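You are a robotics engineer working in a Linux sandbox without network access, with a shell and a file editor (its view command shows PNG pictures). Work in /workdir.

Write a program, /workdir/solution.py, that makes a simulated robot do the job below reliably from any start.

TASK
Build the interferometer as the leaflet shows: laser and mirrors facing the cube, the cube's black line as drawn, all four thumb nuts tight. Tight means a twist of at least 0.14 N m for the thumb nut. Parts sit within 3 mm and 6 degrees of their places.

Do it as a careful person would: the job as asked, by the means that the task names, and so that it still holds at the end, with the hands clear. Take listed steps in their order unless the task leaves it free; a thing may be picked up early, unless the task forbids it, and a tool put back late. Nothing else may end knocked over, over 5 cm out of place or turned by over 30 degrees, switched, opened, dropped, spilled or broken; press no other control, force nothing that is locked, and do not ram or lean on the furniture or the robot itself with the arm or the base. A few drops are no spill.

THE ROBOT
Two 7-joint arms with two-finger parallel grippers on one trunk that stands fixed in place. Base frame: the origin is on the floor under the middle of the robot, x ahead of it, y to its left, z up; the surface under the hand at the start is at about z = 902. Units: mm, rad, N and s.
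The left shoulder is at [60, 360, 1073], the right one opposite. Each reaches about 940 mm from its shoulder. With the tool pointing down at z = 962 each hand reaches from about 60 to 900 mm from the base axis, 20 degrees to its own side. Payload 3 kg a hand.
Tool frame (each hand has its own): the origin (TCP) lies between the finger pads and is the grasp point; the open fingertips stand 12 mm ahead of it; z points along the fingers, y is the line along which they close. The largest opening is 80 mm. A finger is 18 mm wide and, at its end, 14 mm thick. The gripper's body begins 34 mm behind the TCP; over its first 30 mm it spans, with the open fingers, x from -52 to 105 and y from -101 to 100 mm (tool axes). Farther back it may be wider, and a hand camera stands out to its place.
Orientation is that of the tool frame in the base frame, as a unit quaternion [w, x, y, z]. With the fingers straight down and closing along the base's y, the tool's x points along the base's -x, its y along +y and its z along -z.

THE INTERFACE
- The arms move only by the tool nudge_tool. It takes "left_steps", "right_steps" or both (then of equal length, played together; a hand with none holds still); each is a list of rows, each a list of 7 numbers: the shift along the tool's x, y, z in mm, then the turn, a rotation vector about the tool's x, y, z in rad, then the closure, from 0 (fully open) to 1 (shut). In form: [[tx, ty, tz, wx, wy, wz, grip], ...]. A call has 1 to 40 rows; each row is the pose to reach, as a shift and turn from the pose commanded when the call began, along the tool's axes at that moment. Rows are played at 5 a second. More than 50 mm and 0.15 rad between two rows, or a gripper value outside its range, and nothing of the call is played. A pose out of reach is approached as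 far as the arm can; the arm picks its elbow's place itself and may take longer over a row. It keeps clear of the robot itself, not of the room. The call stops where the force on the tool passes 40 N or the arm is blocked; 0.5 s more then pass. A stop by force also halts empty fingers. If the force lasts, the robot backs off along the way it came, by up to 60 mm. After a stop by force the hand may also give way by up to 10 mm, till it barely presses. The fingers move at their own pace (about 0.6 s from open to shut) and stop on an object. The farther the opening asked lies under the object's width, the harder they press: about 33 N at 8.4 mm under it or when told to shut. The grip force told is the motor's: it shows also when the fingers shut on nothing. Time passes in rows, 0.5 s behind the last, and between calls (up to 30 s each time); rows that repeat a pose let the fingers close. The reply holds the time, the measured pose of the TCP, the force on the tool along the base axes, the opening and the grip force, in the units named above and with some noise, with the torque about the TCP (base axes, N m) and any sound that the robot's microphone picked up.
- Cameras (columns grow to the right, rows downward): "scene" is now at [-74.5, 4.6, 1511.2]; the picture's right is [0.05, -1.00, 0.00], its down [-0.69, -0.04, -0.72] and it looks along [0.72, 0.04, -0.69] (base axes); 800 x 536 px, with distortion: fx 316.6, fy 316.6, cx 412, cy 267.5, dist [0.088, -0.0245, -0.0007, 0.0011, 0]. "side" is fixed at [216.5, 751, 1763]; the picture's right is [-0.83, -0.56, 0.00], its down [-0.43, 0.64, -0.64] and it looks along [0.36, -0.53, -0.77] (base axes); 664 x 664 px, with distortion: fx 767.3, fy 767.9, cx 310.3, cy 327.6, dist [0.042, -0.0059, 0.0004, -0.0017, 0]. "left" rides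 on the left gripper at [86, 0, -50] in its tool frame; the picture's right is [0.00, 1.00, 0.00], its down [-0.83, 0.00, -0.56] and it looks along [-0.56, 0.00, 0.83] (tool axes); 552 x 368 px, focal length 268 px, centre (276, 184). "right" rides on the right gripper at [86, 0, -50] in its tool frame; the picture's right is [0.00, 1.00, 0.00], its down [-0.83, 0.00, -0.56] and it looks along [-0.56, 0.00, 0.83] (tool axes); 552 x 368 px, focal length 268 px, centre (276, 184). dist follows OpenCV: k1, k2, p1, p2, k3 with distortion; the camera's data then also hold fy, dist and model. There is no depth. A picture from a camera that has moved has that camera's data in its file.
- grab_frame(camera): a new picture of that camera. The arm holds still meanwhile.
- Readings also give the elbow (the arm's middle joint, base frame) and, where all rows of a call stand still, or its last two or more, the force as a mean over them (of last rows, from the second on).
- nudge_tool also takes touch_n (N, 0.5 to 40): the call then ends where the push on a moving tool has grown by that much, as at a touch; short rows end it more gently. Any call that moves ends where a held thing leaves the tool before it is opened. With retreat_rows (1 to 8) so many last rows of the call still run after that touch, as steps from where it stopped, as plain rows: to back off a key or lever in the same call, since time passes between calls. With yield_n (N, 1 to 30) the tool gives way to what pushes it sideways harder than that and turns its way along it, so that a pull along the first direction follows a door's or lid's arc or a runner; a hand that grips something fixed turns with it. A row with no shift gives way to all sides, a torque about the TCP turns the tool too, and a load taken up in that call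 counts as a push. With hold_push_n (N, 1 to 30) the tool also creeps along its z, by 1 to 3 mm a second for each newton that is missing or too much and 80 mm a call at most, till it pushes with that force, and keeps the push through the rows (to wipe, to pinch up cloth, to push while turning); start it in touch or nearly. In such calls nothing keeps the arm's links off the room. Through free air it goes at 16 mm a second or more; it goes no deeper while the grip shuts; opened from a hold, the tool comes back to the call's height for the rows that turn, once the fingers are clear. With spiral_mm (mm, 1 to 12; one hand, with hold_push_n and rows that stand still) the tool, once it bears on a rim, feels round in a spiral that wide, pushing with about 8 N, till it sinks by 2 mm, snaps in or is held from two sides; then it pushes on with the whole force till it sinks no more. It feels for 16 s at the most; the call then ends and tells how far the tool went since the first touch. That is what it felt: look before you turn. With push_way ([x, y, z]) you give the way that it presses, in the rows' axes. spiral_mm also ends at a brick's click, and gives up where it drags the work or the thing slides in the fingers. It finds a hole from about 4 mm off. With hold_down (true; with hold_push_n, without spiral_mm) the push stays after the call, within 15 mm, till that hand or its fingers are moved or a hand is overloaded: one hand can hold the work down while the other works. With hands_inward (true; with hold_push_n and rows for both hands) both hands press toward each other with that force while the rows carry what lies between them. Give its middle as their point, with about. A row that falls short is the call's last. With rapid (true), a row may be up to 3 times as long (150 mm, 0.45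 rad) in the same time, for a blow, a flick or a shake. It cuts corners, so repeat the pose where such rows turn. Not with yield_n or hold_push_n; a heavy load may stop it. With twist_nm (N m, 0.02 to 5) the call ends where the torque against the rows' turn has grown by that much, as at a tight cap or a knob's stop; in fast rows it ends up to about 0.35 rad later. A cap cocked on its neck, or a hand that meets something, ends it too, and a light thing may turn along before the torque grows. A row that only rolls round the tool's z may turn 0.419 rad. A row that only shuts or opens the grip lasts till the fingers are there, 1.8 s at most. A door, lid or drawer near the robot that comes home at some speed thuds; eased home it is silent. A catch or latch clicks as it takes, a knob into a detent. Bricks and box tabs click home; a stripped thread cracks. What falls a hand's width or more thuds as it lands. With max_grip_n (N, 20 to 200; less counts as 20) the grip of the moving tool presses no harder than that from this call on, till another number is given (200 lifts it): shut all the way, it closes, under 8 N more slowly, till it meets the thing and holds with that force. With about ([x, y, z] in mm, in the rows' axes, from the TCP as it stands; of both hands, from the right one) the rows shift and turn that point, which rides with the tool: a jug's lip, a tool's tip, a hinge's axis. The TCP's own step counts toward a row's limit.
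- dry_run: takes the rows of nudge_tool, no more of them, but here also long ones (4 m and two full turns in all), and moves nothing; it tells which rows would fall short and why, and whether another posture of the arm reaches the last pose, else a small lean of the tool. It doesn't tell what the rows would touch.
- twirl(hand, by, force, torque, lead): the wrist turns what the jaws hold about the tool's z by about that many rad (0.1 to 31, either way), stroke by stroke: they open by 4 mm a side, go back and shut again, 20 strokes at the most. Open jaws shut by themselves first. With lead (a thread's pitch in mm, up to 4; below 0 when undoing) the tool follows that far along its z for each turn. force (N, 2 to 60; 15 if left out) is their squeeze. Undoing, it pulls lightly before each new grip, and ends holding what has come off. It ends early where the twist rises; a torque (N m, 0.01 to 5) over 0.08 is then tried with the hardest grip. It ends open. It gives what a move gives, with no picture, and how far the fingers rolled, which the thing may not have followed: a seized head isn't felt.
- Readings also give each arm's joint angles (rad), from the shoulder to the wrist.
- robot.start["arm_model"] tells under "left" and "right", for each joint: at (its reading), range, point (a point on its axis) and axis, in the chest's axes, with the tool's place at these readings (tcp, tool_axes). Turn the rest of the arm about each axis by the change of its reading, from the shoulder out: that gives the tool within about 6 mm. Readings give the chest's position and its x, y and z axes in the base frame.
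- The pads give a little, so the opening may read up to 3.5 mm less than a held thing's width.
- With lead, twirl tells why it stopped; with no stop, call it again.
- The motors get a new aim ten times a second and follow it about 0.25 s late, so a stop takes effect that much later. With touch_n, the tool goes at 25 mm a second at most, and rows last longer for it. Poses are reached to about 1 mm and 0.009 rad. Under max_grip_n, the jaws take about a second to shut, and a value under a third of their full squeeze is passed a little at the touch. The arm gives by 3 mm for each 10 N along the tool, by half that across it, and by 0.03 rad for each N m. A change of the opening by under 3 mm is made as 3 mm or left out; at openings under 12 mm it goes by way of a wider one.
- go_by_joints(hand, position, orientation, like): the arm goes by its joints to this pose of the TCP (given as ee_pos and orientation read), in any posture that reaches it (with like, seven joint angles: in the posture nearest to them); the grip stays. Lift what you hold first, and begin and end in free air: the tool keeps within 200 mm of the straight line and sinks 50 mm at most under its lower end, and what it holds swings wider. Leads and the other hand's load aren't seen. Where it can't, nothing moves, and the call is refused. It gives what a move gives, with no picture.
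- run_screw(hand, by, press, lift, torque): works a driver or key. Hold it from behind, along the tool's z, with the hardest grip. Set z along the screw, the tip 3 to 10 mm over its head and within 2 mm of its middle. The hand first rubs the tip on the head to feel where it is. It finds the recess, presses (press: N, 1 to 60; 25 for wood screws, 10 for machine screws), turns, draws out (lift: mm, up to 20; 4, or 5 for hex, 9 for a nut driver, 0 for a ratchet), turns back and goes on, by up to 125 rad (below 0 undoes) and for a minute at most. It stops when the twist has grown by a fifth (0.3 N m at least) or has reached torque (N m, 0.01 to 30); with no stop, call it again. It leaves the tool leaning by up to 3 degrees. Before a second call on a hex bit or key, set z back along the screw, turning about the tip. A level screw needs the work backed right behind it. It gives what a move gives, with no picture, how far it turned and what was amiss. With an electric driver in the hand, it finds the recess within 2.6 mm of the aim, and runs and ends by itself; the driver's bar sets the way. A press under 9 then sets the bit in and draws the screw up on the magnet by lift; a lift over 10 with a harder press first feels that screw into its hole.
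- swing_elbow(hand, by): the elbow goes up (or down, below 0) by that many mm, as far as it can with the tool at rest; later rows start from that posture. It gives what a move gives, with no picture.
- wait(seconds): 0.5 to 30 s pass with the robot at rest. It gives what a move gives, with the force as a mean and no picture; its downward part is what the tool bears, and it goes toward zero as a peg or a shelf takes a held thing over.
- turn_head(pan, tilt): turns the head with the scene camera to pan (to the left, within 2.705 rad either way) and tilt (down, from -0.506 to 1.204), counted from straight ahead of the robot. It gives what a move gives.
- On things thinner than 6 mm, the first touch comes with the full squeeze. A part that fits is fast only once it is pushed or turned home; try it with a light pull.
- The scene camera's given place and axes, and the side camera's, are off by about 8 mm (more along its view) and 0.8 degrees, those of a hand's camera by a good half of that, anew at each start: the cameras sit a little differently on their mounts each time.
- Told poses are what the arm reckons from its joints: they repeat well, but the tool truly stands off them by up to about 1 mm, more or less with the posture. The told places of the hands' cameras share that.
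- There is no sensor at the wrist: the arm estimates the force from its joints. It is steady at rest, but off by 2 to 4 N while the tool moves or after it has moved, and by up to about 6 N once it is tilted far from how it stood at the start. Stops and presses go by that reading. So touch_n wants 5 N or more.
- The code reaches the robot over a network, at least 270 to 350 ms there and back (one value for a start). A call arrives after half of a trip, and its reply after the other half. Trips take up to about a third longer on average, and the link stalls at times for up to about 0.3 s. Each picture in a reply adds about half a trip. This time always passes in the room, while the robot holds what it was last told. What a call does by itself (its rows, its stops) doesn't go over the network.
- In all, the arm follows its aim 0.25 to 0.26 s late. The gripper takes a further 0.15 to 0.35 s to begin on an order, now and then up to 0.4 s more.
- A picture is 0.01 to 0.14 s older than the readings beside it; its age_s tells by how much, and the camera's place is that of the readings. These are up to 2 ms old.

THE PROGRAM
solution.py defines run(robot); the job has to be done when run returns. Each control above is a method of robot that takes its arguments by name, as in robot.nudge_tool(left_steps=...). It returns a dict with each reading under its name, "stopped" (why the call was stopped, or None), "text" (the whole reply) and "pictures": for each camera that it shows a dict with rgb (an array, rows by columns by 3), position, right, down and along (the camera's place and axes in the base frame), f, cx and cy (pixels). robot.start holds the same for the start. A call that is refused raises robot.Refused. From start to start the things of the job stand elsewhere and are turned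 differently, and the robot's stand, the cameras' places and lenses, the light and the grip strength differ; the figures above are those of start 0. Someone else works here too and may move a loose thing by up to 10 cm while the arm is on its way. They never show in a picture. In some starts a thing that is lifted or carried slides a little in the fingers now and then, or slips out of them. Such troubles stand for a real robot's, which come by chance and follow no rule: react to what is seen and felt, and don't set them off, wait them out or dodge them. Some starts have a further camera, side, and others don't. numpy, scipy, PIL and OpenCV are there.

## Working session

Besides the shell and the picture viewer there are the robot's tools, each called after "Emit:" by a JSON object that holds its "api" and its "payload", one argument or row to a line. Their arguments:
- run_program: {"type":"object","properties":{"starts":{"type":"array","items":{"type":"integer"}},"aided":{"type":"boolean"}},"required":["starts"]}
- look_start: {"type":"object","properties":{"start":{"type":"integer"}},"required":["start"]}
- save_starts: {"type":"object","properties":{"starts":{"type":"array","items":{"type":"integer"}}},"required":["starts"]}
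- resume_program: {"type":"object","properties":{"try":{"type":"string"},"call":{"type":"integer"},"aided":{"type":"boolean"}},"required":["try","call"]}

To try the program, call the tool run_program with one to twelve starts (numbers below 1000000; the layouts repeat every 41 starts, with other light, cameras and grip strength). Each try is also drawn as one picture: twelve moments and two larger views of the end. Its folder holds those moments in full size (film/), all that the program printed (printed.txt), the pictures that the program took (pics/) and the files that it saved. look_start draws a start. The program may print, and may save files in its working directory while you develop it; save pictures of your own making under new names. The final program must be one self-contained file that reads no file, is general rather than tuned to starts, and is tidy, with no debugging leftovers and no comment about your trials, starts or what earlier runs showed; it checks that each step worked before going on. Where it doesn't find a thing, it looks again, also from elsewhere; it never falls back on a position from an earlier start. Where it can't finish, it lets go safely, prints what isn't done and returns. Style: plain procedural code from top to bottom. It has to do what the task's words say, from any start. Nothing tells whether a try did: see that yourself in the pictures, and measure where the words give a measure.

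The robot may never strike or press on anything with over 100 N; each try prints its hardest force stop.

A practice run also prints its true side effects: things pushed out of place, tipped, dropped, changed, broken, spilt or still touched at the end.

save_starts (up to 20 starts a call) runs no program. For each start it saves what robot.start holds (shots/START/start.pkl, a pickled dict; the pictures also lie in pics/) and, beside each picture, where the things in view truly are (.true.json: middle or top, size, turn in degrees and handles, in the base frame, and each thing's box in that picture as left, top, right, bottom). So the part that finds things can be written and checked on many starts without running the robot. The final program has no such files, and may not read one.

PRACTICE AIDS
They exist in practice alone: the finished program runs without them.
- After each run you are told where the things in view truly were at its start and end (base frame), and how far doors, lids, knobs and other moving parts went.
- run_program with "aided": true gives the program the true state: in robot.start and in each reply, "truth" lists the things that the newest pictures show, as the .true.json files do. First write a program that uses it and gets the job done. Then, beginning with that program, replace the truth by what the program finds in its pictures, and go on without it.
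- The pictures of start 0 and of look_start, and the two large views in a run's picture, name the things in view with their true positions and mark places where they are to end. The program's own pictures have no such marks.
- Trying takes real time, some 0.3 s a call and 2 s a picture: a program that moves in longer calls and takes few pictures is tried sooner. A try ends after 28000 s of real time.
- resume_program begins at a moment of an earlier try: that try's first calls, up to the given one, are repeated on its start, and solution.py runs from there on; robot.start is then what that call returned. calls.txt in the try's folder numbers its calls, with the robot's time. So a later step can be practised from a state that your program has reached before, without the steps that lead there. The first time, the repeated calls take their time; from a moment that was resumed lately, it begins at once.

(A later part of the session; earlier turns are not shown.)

```bash
cd /workdir; ls; ls src dev runs; wc -l src/*.py; cat src/p1.py src/p2.py
```

```text
dev
pics
runs
shots
solution.py
src
start0
v
dev:
base.py
build.sh
cal0.pkl
cal0.py
core.py
data.py
g0.py
geo.py
guess.pkl
meas.py
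mont.py
pins.py
shape.py
t1.py
t2.py
t3.py
t4.py
t5.py
t6.py
t7.py
t8.py
t9.py
truth.py

runs:
002_start1
004_start0
005_start0
006_start0
007_start0
008_start1
008_start2
009_start13
009_start14
009_start2
009_start20
009_start28
009_start29
009_start3
009_start5
009_start7
009_start9
010_start0

src:
p1.py
p2.py
p3.py
p4.py
p5.py
p7.py
tail_collect.py
tail_exp.py
  168 src/p1.py
  116 src/p2.py
  178 src/p3.py
  108 src/p4.py
  171 src/p5.py
  187 src/p7.py
   25 src/tail_collect.py
   48 src/tail_exp.py
 1001 total
"""Build a Michelson interferometer on its base plate with two arms and their hand cameras.

Every part has a small solid model. Fitting the models' edges to pictures calibrates the cameras, finds the parts,
measures how a part sits in the fingers and checks each finished step. Units: mm, rad, N.
"""
import itertools

import cv2
import numpy as np
from scipy.spatial import ConvexHull
from scipy.spatial.transform import Rotation

inv = np.linalg.inv
norm = np.linalg.norm
EYE = np.eye(3)
UP = EYE[2]
HANDS = ('left', 'right')
world = {}


# Frames

def frame(rotation=EYE, origin=(0, 0, 0)):
    out = np.eye(4)
    out[:3, :3] = rotation
    out[:3, 3] = origin
    return out


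def turn(vector):
    return cv2.Rodrigues(np.array(vector, float))[0]


def upright(x, y, z, yaw=0.):
    return frame(turn([0, 0, yaw]), (x, y, z))


def raised(pose, height):
    return upright(0, 0, height) @ pose


def twist_to_frame(twist):
    return frame(turn(twist[3:]), twist[:3])


def frame_to_twist(pose):
    return np.r_[pose[:3, 3], Rotation.from_matrix(pose[:3, :3]).as_rotvec()]


def carry(pose, points):
    return np.asarray(points, float) @ pose[:3, :3].T + pose[:3, 3]


def yaw_of(pose):
    return np.arctan2(pose[1, 0] - pose[0, 1], pose[0, 0] + pose[1, 1])


def wrap(angle, period=2 * np.pi):
    return (angle + period / 2) % period - period / 2


def unit(vectors):
    return vectors / np.maximum(norm(vectors, axis=-1, keepdims=True), 1e-9)


def dot(a, b):
    return (a * b).sum(-1, keepdims=True)


def swing(start, end):
    """The smallest rotation vector that takes one direction into another."""
    axis = np.cross(start, end)
    return (unit(axis) if norm(axis) > 1e-6 else EYE[0]) * np.arctan2(norm(axis), np.dot(start, end))


def grid(*axes):
    return np.stack(np.meshgrid(*axes, indexing='ij'), -1).astype(float)


# Solid models

def mirrored(box, axes):
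    """A box (x0, x1, y0, y1, z0, z1) together with its mirror images along the given axes."""
    boxes = [list(box)]
    for axis in axes:
        boxes += [b[:2 * axis] + [-b[2 * axis + 1], -b[2 * axis]] + b[2 * axis + 2:] for b in boxes]
    return boxes


def inside(model, points, margin=0.):
    boxes = model['boxes']
    hit = ((points[:, None] > boxes[:, :, 0] - margin) & (points[:, None] < boxes[:, :, 1] + margin)).all(2).any(1)
    for axis, centre, radius, low, high in model['rods']:
        across = norm(np.delete(points, axis, 1) - centre, axis=1)
        hit |= (across < radius + margin) & (points[:, axis] > low - margin) & (points[:, axis] < high + margin)
    return hit


def circle(axis, centre, radius, level, count):
    """Points, tangents and outward directions round a circle."""
    angles = (np.arange(count) + .5) * 2 * np.pi / count
    first, second = np.delete(EYE, axis, 0)
    radial = np.outer(np.cos(angles), first) + np.outer(np.sin(angles), second)
    middle = np.insert(np.array(centre, float), axis, level)
    return middle + radius * radial, np.cross(EYE[axis], radial), radial


CONVEX, CONCAVE, FLAT, OUTLINE, LINE = range(5)


def make_model(boxes=(), rods=(), holes=(), marks=(), spacing=2., **more):
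    """A body made of boxes and rods, with samples of its edges, hole rims and printed marks.

    A rod is (axis, centre, radius, low, high), a hole (axis, centre, radius, level, side) and a mark
    (start, end, face normal, type). An edge sample holds place, direction, the normals of two faces and its type.
    """
    model = dict(boxes=np.array(boxes, float).reshape(-1, 3, 2), rods=list(rods), **more)
    rows = []
    for box, axis, i, j in itertools.product(model['boxes'], range(3), (0, 1), (0, 1)):
        a, b = [k for k in range(3) if k != axis]
        count = max(1, round((box[axis, 1] - box[axis, 0]) / spacing))
        points = np.empty((count, 3))
        points[:, axis] = box[axis, 0] + (np.arange(count) + .5) / count * (box[axis, 1] - box[axis, 0])
        points[:, a], points[:, b] = box[a, i], box[b, j]
        n1, n2 = EYE[a] * (2 * i - 1), EYE[b] * (2 * j - 1)
        beside1, beside2, across = [inside(model, points + .2 * way) for way in (n1 - n2, n2 - n1, n1 + n2)]
        for keep, m1, m2, sort in ((~beside1 & ~beside2 & ~across, n1, n2, CONVEX),
                                   (beside1 & ~beside2 & across, -n1, n2, CONCAVE),
                                   (~beside1 & beside2 & across, n1, -n2, CONCAVE)):
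            rows += [np.r_[point, EYE[axis], m1, m2, sort] for point in points[keep]]
    model['pieces'] = [grid(*box).reshape(-1, 3) for box in model['boxes']]
    for axis, centre, radius, low, high in model['rods']:
        model['pieces'].append(np.vstack([circle(axis, centre, radius, level, 24)[0] for level in (low, high)]))
        for level, side in ((low, -1), (high, 1)):
            for point, way, out in zip(*circle(axis, centre, radius, level, max(10, round(8 * radius / spacing)))):
                if not inside(model, (point + .2 * (out + side * EYE[axis]))[None])[0]:
                    rows.append(np.r_[point, way, out, side * EYE[axis], CONVEX])
    for axis, centre, radius, level, side in holes:
        for point, way, _ in zip(*circle(axis, centre, radius, level, max(14, round(8 * radius / spacing)))):
            rows.append(np.r_[point, way, side * EYE[axis], side * EYE[axis], FLAT])
    for start, end, normal, sort in marks:
        along = np.subtract(end, start)
        count = max(1, round(norm(along) / spacing))
        rows += [np.r_[start + along * (k + .5) / count, unit(along), normal, normal, sort] for k in range(count)]
    model['edges'] = np.array(rows).reshape(-1, 13)
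    model['corners'] = np.vstack(model['pieces'])
    model['middle'] = (model['corners'].min(0) + model['corners'].max(0)) / 2
    model['radius'] = norm(model['corners'] - model['middle'], axis=1).max()
    return model


def blocked(model, points, eye):
    """Which of the points the model hides from the eye (all in the model's frame)."""
    rays = eye - points
    rays = np.where(abs(rays) < 1e-9, 1e-9, rays)
    spans = (model['boxes'][None] - points[:, None, :, None]) / rays[:, None, :, None]
    enter, leave = spans.min(3).max(2), spans.max(3).min(2)
    hit = ((enter < leave) & (leave > 0) & (enter < 1)).any(1)
    for axis, centre, radius, low, high in model['rods']:
        offset, way = np.delete(points, axis, 1) - centre, np.delete(rays, axis, 1)
        a, b = (way ** 2).sum(1), (offset * way).sum(1)
        root = np.sqrt(np.maximum(b * b - a * ((offset ** 2).sum(1) - radius ** 2), 0))
        ends = (np.array([low, high]) - points[:, axis, None]) / rays[:, axis, None]
        enter, leave = np.maximum((-b - root) / a, ends.min(1)), np.minimum((-b + root) / a, ends.max(1))
        hit |= (enter < leave) & (leave > 0) & (enter < 1)
    return hit


# The kit. Each part's origin is the middle of its underside. 'turns' is its symmetry about z.
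# A grip is (closing axis, width, places for the middle of the pads).

def through(places, top, radius=3.5):
    return [(2, place, radius, level, side) for place in places for level, side in ((0, -1), (top, 1))]


def places(xs, ys, zs):
    return grid(xs, ys, zs).reshape(-1, 3)


def make_cell(colour, turns, optic_sides):
    return make_model(
        [(-4.4, 4.4, -19.9, 19.9, 0, 53.9)], holes=[(0, (0, 20), 13.5, 4.4 * side, side) for side in optic_sides],
        colour=colour, turns=turns, grips=[(0, 9, places([0], [-10, 0, 10], [44, 48])), (1, 40, places([0], [0], [27, 38, 44]))])


TRIANGLE = [(14, -8.3, 28), (14, 8.3, 28), (28.4, 0, 28)]
MODELS = {
    'cell mount': make_model(
        [(-20, 37.4, -19.8, 19.8, 0, 10), (-37.5, -20, -23.8, 23.8, 0, 19.7), (-23.9, -20, -20.6, 20.6, 19.7, 45)]
        + mirrored((-37.5, -20, 20.6, 23.8, 19.7, 45), [1]) + mirrored((-37.5, -34, 15.4, 20.6, 19.7, 45), [1]),
        [(0, (-13.9, 37), 4.8, -20, -11), (0, (13.8, 25), 4.8, -20, -11)], through([(-4.4, 0), (23.6, 0)], 10),
        colour='black', turns=1, grips=[(1, 48, places([-28.5], [0], [22, 29, 36])), (1, 40, places([2, 14], [0], [11]))]),
    'lens holder': make_model(
        [(-11.8, 11.8, -23.85, 23.85, 0, 20)] + mirrored((-8.85, 8.85, 20.6, 23.85, 20, 45), [1])
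        + mirrored((5.1, 8.85, 15.3, 20.6, 20, 45), [0, 1]), holes=through([(0, -14), (0, 14)], 20),
        colour='black', turns=2, grips=[(1, 48, places([0], [0], [16, 24, 32, 39])), (0, 24, places([0], [-10, 0, 10], [14]))]),
    'prism table': make_model(
        [(-16.4, 16.4, -27, 27, 0, 27.3)] + mirrored((13.5, 16.3, -16.3, 16.3, 27.3, 32), [0])
        + mirrored((-13.5, 13.5, 13.5, 16.3, 27.3, 32), [1]), holes=through([(0, -21), (0, 21)], 27.3),
        colour='brass', turns=2,
        grips=[(0, 33, places([0], [-18, -9, 0, 9, 18], [16, 22, 28])), (1, 54, places([-9, 0, 9], [0], [15, 22]))]),
    'splitter cube': make_model(
        [(-12.5, 12.5, -12.5, 12.5, 0, 25)],
        marks=[((-11 + side, -11 - side, 25), (11 + side, 11 - side, 25), UP, FLAT) for side in (-1.05, 1.05)],
        colour='white', turns=2, grips=[(axis, 25, places([0], [0], [13, 17, 20])) for axis in (0, 1)]),
    'viewing screen': make_model(
        [(-40, 40, -12, 12, 0, 11.5), (-26, 26, -2, 2, 11.5, 68)], holes=through([(-32.5, 0), (32.5, 0)], 11.5),
        colour='white', turns=2, grips=[(1, 4, places([-14, 0, 14], [0], [50, 58])), (0, 52, places([0], [0], [42, 56])),
                                        (1, 24, places([-30, 30], [0], [11]))]),
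    'laser riser': make_model(
        [(-35.9, 35.9, -29.5, 29.5, 0, 26.1)] + mirrored((33, 35.9, -17.5, 17.5, 26.1, 31), [0])
        + mirrored((14.3, 33, 14.75, 17.5, 26.1, 31), [0, 1]), holes=through([(0, -23.5), (0, 23.5)], 26.1),
        colour='slate', turns=2, grips=[(1, 59, places([-27, -20, -10, 0, 10, 20, 27], [0], [14, 21]))]),
    'laser head': make_model(
        [(-31.8, 31.8, -13.7, 13.7, 0, 28)], [(0, (0, 14), 6.8, 31.8, 39.5)],
        marks=[(TRIANGLE[k - 1], TRIANGLE[k], UP, FLAT) for k in range(3)], colour='green', turns=1,
        grips=[(1, 28, places([-24, -19, 0, 19, 24], [0], [14, 19, 23])), (2, 28, places([-19, 0, 19], [0], [14]))]),
    'clamp bridge': make_model(
        [(-8.8, 8.8, -30.9, 30.9, 28.5, 36)] + mirrored((-8.8, 8.8, 15.8, 30.9, 0, 28.5), [1]),
        holes=through([(0, -23.5), (0, 23.5)], 36), colour='orange', turns=2,
        grips=[(1, 62, places([0], [0], [18, 24, 29])), (0, 18, places([0], [-23, 23], [18, 28]))]),
    'thumb nut': make_model(
        rods=[(2, (0, 0), 6.5, 0, 9), (2, (0, 0), 10.6, 9, 21)], holes=through([(0, 0)], 21, 3), spacing=1.5,
        colour='brass', turns=24, grips=[(1, 22, places([0], [0], [14, 17]))]),
    'mirror cell': make_cell('red', 1, [-1]),
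    'lens cell': make_cell('blue', 2, [-1, 1]),
}
RACK_SLOTS = [('lens cell', -55), ('mirror cell', 0), ('mirror cell', 55)]
RACK = make_model([(-80, 80, -30, 30, 0, 20)], spacing=4.)
FULL_RACK = make_model([(-80, 80, -30, 30, 0, 20)] + [(x - 4.5, x + 4.5, -20, 20, 20, 58) for _, x in RACK_SLOTS], spacing=3.)

# Colours as ranges of log(brightness / table's brightness), log(red / green) and log(green / blue).
COLOURS = {
    'red': [(-9, 9), (.62, 9), (-.2, .42)], 'orange': [(-9, 9), (.42, .85), (.45, 9)], 'brass': [(-9, 9), (.05, .4), (.4, 9)],
    'green': [(-9, 9), (-9, -.3), (.1, 9)], 'blue': [(-9, 9), (-9, -.15), (-9, -.22)], 'black': [(-9, 0), (-.25, .3), (-.25, .35)],
    'slate': [(.2, 1.6), (-.2, -.01), (-.15, .08)], 'white': [(.4, 9), (-.3, .15), (-.1, .28)],
}

# The bench in the plate's frame, whose origin is the red cross on its top face.
PLATE_AREA = (-100, 150, -150, 200)
MAT_AREAS = [(-125, 175, 220, 475), (-125, 175, -425, -170)]
WORK_AREA = (-380, 425, -531, 582)
POSTS = [(-395, -360, 592, 627), (-395, -360, -577, -542)]
FURNITURE = [((-999, 999, 593, 999), 30), ((-999, 999, -999, -543), 30), ((440, 999, 360, 560), 200),
             (POSTS[0], 999), (POSTS[1], 999)]
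TABLE_LEVEL, MAT_LEVEL = -12., -10.
PINS = [(21, 0), (-21, 0), (14, 65), (-14, 65), (-73, 32.5), (-73, -32.5), (99.4, 0), (0, -99.4)]
STUDS = [((127.4, 0), 25), ((0, -127.4), 25), ((23.5, 147), 78), ((-23.5, 147), 78)]
PLATE_CORNERS = [(-99.5, -149.5, 0), (149.7, -149.5, 0), (149.7, 199.7, 0), (-99.5, 199.7, 0)]
PLATE = make_model(
    rods=[(2, pin, 3, 0, 8) for pin in PINS] + [(2, stud, 2.8, 0, top) for stud, top in STUDS], spacing=4.,
    marks=[(PLATE_CORNERS[k - 1], PLATE_CORNERS[k], turn([0, 0, k * np.pi / 2]) @ [1, 0, .2], FLAT) for k in range(4)]
    + [((-70, 0, 0), (73, 0, 0), UP, LINE), ((0, -73, 0), (0, 105, 0), UP, LINE)])
PLATE['edges'] = PLATE['edges'][PLATE['edges'][:, 12] != CONVEX]
PLATE_BODY = make_model([PLATE_AREA + (TABLE_LEVEL, -.5)], spacing=100.)

# The leaflet leans back from its lower edge and stands on a sheet. It is looked for behind the plate.
LEAFLET_AREA = (-1, 205, -213, 213)
LEAFLET_LEAN = frame(turn([0, .525, 0]))
LEAFLET = make_model([(.5, 3, -210, 210, 0, 300)], spacing=6.)
LEAFLET['edges'] = LEAFLET['edges'][LEAFLET['edges'][:, 0] == .5]
BEHIND_PLATE = upright(184, 25, TABLE_LEVEL)

QUARTER = np.pi / 2
STEPS = [
    ('cell mount', upright(103.8, 0, 0)),
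    ('cell mount', upright(0, -103.8, 0, -QUARTER)),
    ('thumb nut', upright(127.4, 0, 10)),
    ('thumb nut', upright(0, -127.4, 10)),
    ('mirror cell', upright(74.9, 0, 20)),
    ('mirror cell', upright(0, -74.9, 20, -QUARTER)),
    ('prism table', upright(0, 0, 0, QUARTER)),
    ('splitter cube', upright(0, 0, 27.3, QUARTER)),
    ('laser riser', upright(0, 147, 0, QUARTER)),
    ('laser head', upright(0, 147, 26.1, -QUARTER)),
    ('clamp bridge', upright(0, 147, 26.1, QUARTER)),
    ('thumb nut', upright(23.5, 147, 62.1)),
    ('thumb nut', upright(-23.5, 147, 62.1)),
    ('lens holder', upright(0, 65, 0, QUARTER)),
    ('lens cell', upright(0, 65, 20, QUARTER)),
    ('viewing screen', upright(-73, 0, 0, QUARTER)),
]
```

```bash
cd /workdir; cat src/p3.py src/p4.py
```

```text
# Pictures and edge fitting

def finger_model(width):
    half = width / 2
    return make_model(mirrored((-10, 10, half - .5, half + 15, -12, 13), [1])
                      + mirrored((-12, 12, half + 5, half + 30, -34, -8), [1]), spacing=100.)


def told_camera(picture):
    axes = np.array([picture['right'], picture['down'], picture['along']]).T
    return frame(Rotation.from_matrix(axes).as_matrix(), picture['position'])


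def make_view(picture, camera, screens=(), **more):
    """A picture without distortion, prepared for edge search. Screens are (model, pose) pairs that hide things."""
    rgb = np.ascontiguousarray(picture['rgb'])
    f, centre = picture['f'], np.array([picture['cx'], picture['cy']]) - .5
    if np.any(picture.get('dist', 0)):
        lens = np.array([[f, 0, centre[0]], [0, picture.get('fy', f), centre[1]], [0, 0, 1]])
        plain = np.array([[f, 0, centre[0]], [0, f, centre[1]], [0, 0, 1]])
        rgb = cv2.undistort(rgb, lens, np.array(picture['dist'], float), None, plain)
    image = np.sqrt(rgb.astype(np.float32) + 8) * 9.24
    grey = image.mean(2, keepdims=True)
    return dict(rgb=rgb, image=grey + .7 * (image - grey), camera=camera, f=f, centre=centre, screens=list(screens), **more)


def project(view, points):
    """Pixels of points given in the camera's frame."""
    return points[..., :2] / np.maximum(points[..., 2:], 1.) * view['f'] + view['centre']


def sample(image, pixel, method=cv2.INTER_LINEAR):
    pixel = pixel.astype(np.float32)
    return cv2.remap(image, pixel[..., 0], pixel[..., 1], method, borderMode=cv2.BORDER_REPLICATE)


def in_picture(view, points):
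    place = carry(inv(view['camera']), points)
    pixel = project(view, place)
    return (place[..., 2] > 20) & (pixel > 4).all(-1) & (pixel < np.array(view['rgb'].shape[1::-1]) - 5).all(-1)


def unhidden(view, points, others=()):
    """Which points of the room the view shows past its screens and other (model, pose) pairs."""
    shown = in_picture(view, points)
    eye = view['camera'][:3, 3]
    for model, pose in list(others) + view['screens']:
        rays, middle = unit(points - eye), carry(pose, model['middle']) - eye
        near = shown & (norm(np.cross(rays, middle), axis=1) < model['radius'])
        if near.any():
            shown[near] = ~blocked(model, carry(inv(pose), points[near]), carry(inv(pose), eye))
    return shown


def visible_edges(model, pose, view, others=()):
    """The model's edge samples that the view shows."""
    eye = carry(inv(pose), view['camera'][:3, 3])
    rows = [model['edges']]
    for axis, centre, radius, low, high in model['rods']:
        offset = np.delete(eye, axis) - centre
        opening = np.arccos(min(radius / max(norm(offset), 1e-6), 1.))
        levels = np.arange(low + 1, high - .5, 2.)
        for angle in np.arctan2(offset[1], offset[0]) + np.array([-opening, opening]):
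            radial = np.insert([np.cos(angle), np.sin(angle)], axis, 0)
            points = np.insert(np.array(centre, float), axis, 0) + radius * radial + np.outer(levels, EYE[axis])
            rows.append(np.c_[points, np.tile(np.r_[EYE[axis], radial, radial, OUTLINE], (len(levels), 1))])
    rows = np.vstack(rows)
    sight = unit(eye - rows[:, :3])
    face1, face2, sort = (sight * rows[:, 6:9]).sum(1), (sight * rows[:, 9:12]).sum(1), rows[:, 12]
    keep = np.where(sort == CONVEX, np.maximum(face1, face2) > .05, (np.minimum(face1, face2) > .15) | (sort == OUTLINE))
    rows = rows[keep & (abs((sight * rows[:, 3:6]).sum(1)) < .96)]
    lifted = carry(pose, rows[:, :3] + .3 * (rows[:, 6:9] + rows[:, 9:12]))
    return rows[unhidden(view, lifted, [(model, pose)] + list(others))]


def edge_pixels(rows, to_camera, view):
    """Pixels of edge samples and the edges' unit normals in the picture."""
    pixel = project(view, carry(to_camera, rows[:, :3]))
    along = unit(project(view, carry(to_camera, rows[:, :3] + .1 * rows[:, 3:6])) - pixel)
    return pixel, along[:, ::-1] * [-1, 1]


def match_edges(view, pixel, normal, is_line, reach):
    """The best step of brightness or colour (or thin dark line) across each edge sample: offset and strength."""
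    steps = np.arange(-reach - 2, reach + 2.1, .5)
    across = pixel[:, None] + steps[:, None] * normal[:, None]
    along = normal[:, None, ::-1] * [-1, 1]
    profile = np.mean([sample(view['image'], across + k * along, cv2.INTER_CUBIC) for k in range(-2, 3)], 0)
    step = norm(profile[:, 5:-1] + profile[:, 4:-2] - profile[:, 2:-4] - profile[:, 1:-5], axis=2) / 2
    dip = (profile[:, 6:] + profile[:, :-6] - 2 * profile[:, 3:-3])[..., 1:].mean(2)
    response = np.where(is_line[:, None], dip, step)
    before, at, after = response[:, :-2], response[:, 1:-1], response[:, 2:]
    strength = np.where((at >= before) & (at > after), np.maximum(at, 0), 0)
    offset = steps[4:-4] + np.clip(.25 * (before - after) / np.minimum(before - 2 * at + after, -1e-6), -.5, .5)
    best = (np.sqrt(strength) * np.exp(-1.4 * (offset / reach) ** 2)).argmax(1)[:, None]
    return np.take_along_axis(offset, best, 1)[:, 0], np.take_along_axis(strength, best, 1)[:, 0]


def spread(shift, rise, tilt, spin):
    return np.array([shift, shift, rise, tilt, tilt, spin])


FIXED = spread(1e-3, 1e-3, 1e-5, 1e-5)
ARM_WOBBLE = spread(.4, .4, .0012, .0012)


def fit(bodies, views, reaches, others=(), wobble=ARM_WOBBLE, mount=FIXED):
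    """Move bodies and cameras until the bodies' edges lie on the edges in the views.

    A body is (model, pose, pivot, spread): it may move about the pivot frame by about its spread. Each camera may
    move by the wobble, and all together on their mount. Reaches are the search widths in pixels, one a round.
    """
    count = len(bodies)
    stiffness = np.concatenate([body[3] for body in bodies] + [wobble] * len(views) + [mount]) ** -2.
    state = np.zeros((count + len(views) + 1, 6))

    def current():
        return ([pivot @ twist_to_frame(x) @ inv(pivot) @ pose for (_, pose, pivot, _), x in zip(bodies, state)],
                [view['camera'] @ twist_to_frame(state[-1]) @ twist_to_frame(x) for view, x in zip(views, state[count:])])

    for reach in reaches:
        poses, cameras = current()
        matches = []
        for b, v in itertools.product(range(count), range(len(views))):
            rest = [(bodies[k][0], poses[k]) for k in range(count) if k != b] + list(others)
            rows = visible_edges(bodies[b][0], poses[b], dict(views[v], camera=cameras[v]), rest)
            if len(rows):
                pixel, normal = edge_pixels(rows, inv(cameras[v]) @ poses[b], views[v])
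                offset, strength = match_edges(views[v], pixel, normal, rows[:, 12] == LINE, reach)
                matches.append((b, v, rows[:, :3], pixel + offset[:, None] * normal, normal, strength))
        for tolerance in max(reach / 4, .4) * np.array([2, 1.4, 1, 1]):
            matrix, vector = np.diag(stiffness), -stiffness * state.ravel()
            seen, matched = np.zeros(count), np.zeros(count)
            for b, v, points, goal, normal, strength in matches:
                place = carry(inv(cameras[v]) @ poses[b], points)
                miss = ((goal - project(views[v], place)) * normal).sum(1)
                slope = np.c_[normal, -(normal * place[:, :2]).sum(1) / place[:, 2]] * views[v]['f'] / place[:, 2:]
                to_pivot = inv(bodies[b][2]) @ cameras[v]
                pull = slope @ to_pivot[:3, :3].T
                by_camera = -np.c_[slope, np.cross(place, slope)]
                jacobian = np.c_[pull, np.cross(carry(to_pivot, place) - state[b, :3], pull), by_camera, by_camera]
                weight = strength ** 2 / (strength ** 2 + 36) / (1 + (miss / tolerance) ** 2) ** 1.5 / (2 * tolerance) ** 2
                index = (6 * np.array([b, count + v, len(state) - 1])[:, None] + np.arange(6)).ravel()
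                matrix[np.ix_(index, index)] += jacobian.T @ (jacobian * weight[:, None])
                vector[index] += jacobian.T @ (miss * weight)
                seen[b] += len(miss)
                matched[b] += (strength ** 2 / (strength ** 2 + 9) * (abs(miss) < .8)).sum()
            state += np.linalg.solve(matrix, vector).reshape(-1, 6)
            poses, cameras = current()
    return dict(poses=poses, cameras=cameras, mount=twist_to_frame(state[-1]), seen=seen, support=matched / np.maximum(seen, 20))


def guess_plate(views, around, span):
    """Match the light plate, mats and leaflet against the dark table in a top view of the pictures."""
    step = 4.
    xs, ys = np.arange(-220 - span, 240 + span, step), np.arange(-500 - span, 550 + span, step)
    margin = int(span / step)
    local = grid(xs, ys, [0])[:, :, 0]
    pattern = np.zeros(local.shape[:2], np.float32)
    for x0, x1, y0, y1 in MAT_AREAS + [PLATE_AREA, (185, 300, -185, 235)]:
        pattern[(local[..., 0] > x0) & (local[..., 0] < x1) & (local[..., 1] > y0) & (local[..., 1] < y1)] = 1
    best = (0., around)
    for yaw in np.radians(np.arange(-9, 9.1, 1.5)):
        pose = around @ upright(0, 0, 0, yaw)
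        points = carry(pose, local - 6 * UP)
        total, number = 0, 0
        for view in views:
            shown = in_picture(view, points)
            grey = sample(view['rgb'], project(view, carry(inv(view['camera']), points))).mean(2)
            total, number = total + shown * (np.minimum(grey / np.percentile(grey[shown], 80), 1) - .6), number + shown
        top = (total / np.maximum(number, 1)).astype(np.float32)
        score = cv2.matchTemplate(top, pattern[margin:-margin, margin:-margin], cv2.TM_CCOEFF_NORMED)
        i, j = np.unravel_index(score.argmax(), score.shape)
        if score[i, j] > best[0]:
            best = (score[i, j], pose @ upright((i - margin) * step, (j - margin) * step, 0))
    return best


# Moving the arms

DOWN = np.diag([-1., 1., -1.])


def command(name, **arguments):
    reply = getattr(world['robot'], name)(**arguments)
    world['reading'].update({key: value for key, value in reply.items() if key.startswith(HANDS)})
    return reply


def tool(hand):
    w, x, y, z = world['reading'][hand + '_orientation']
    return frame(Rotation.from_quat([x, y, z, w]).as_matrix(), world['reading'][hand + '_ee_pos'])


def opening(hand):
    return world['reading'][hand + '_width']


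def posture(hand, poses):
    """For tool poses: the last joint's angle from the middle of its range, and the room left to the arm's limits."""
    shoulder, middle, half_range = world['arms'][hand]
    along = poses[..., :3, 2]
    flange = poses[..., :3, 3] - 207 * along - shoulder
    forearm = unit(flange)
    for _ in range(3):
        side = unit(forearm - along * dot(forearm, along))
        wrist = flange - 88 * side
        span = norm(wrist, axis=-1, keepdims=True)
        out = wrist / span
        dip = .21 + np.arccos(np.clip((393 ** 2 + span ** 2 - 327 ** 2) / (2 * 393 * span), -1, 1))
        forearm = out * np.cos(dip) - unit(UP - out * out[..., 2:]) * np.sin(dip)
    roll = wrap(np.arctan2(-dot(side, poses[..., :3, 1]), -dot(side, poses[..., :3, 0])) - middle)
    bend = np.arccos(np.clip(dot(forearm, along), -1, 1))
    room = np.min([712 - span, span - 240, 100 * (half_range - .2 - abs(roll)), 100 * (bend - .3)], 0)
    return roll[..., 0], room[..., 0]


def tilt_and_yaw(pose):
    tilt = swing(-UP, pose[:3, 2])
    return tilt, yaw_of(turn(-tilt) @ pose[:3, :3] @ DOWN)


def tool_pose(place, yaw, tilt=(0, 0, 0)):
    return frame(turn(tilt) @ turn([0, 0, yaw]) @ DOWN, place)


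def path(hand, start, goal, stride=35.):
    """Poses along the straight way to the goal, turning the way round that the wrist allows."""
    (tilt0, yaw0), (tilt1, yaw1) = tilt_and_yaw(start), tilt_and_yaw(goal)
    shift = goal[:3, 3] - start[:3, 3]
    for spin in sorted(wrap(yaw1 - yaw0) + np.array([0, -2, 2]) * np.pi, key=abs):
        count = int(max(norm(shift) / stride, (abs(spin) + norm(tilt1 - tilt0)) / .125)) + 1
        poses = np.array([tool_pose(start[:3, 3] + k * shift, yaw0 + k * spin, tilt0 + k * (tilt1 - tilt0))
                          for k in np.linspace(0, 1, count + 1)])
        if abs(np.diff(posture(hand, poses)[0])).max() < 2:
            break
    return poses[1:]


def play(hand, poses, **options):
    """Send poses to the arm. Returns why it stopped early, or None."""
    for first in range(0, len(poses), 20):
        base = inv(tool(hand))
        rows = [frame_to_twist(base @ pose).tolist() + [world['closure'][hand]] for pose in poses[first:first + 20]]
        stopped = command('nudge_tool', **{hand + '_steps': rows}, **options)['stopped']
        if stopped:
            return stopped
    return None


def move(hand, goal, stride=35.):
    stopped = play(hand, path(hand, tool(hand), goal, stride))
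    miss = frame_to_twist(inv(goal) @ tool(hand))
    if stopped or norm(miss[:3]) > 12 or norm(miss[3:]) > .08:
        raise RuntimeError(f'the {hand} hand did not arrive ({stopped})')


def set_jaws(hand, width):
    world['closure'][hand] = float(np.clip(1 - width / 80, 0, 1))
    command('nudge_tool', **{hand + '_steps': [[0., 0., 0., 0., 0., 0., world['closure'][hand]]]})


def snapshot(hand):
    picture = command('grab_frame', camera=hand)['pictures'][hand]
    pose = tool(hand)
    return make_view(picture, pose @ world['mount'][hand], [(finger_model(opening(hand)), pose)], hand=hand, tool=pose)


def azimuth(hand, point):
    way = point - world['arms'][hand][0]
    return np.arctan2(way[1], way[0])


def side_of(hand):
    return 1 if hand == 'left' else -1


def other_hand(hand):
    return HANDS[hand == 'left']


def parking(hand):
    place = carry(world['plate'], [-130, 25 + 450 * side_of(hand), 310])
    return tool_pose(place, azimuth(hand, place))
```

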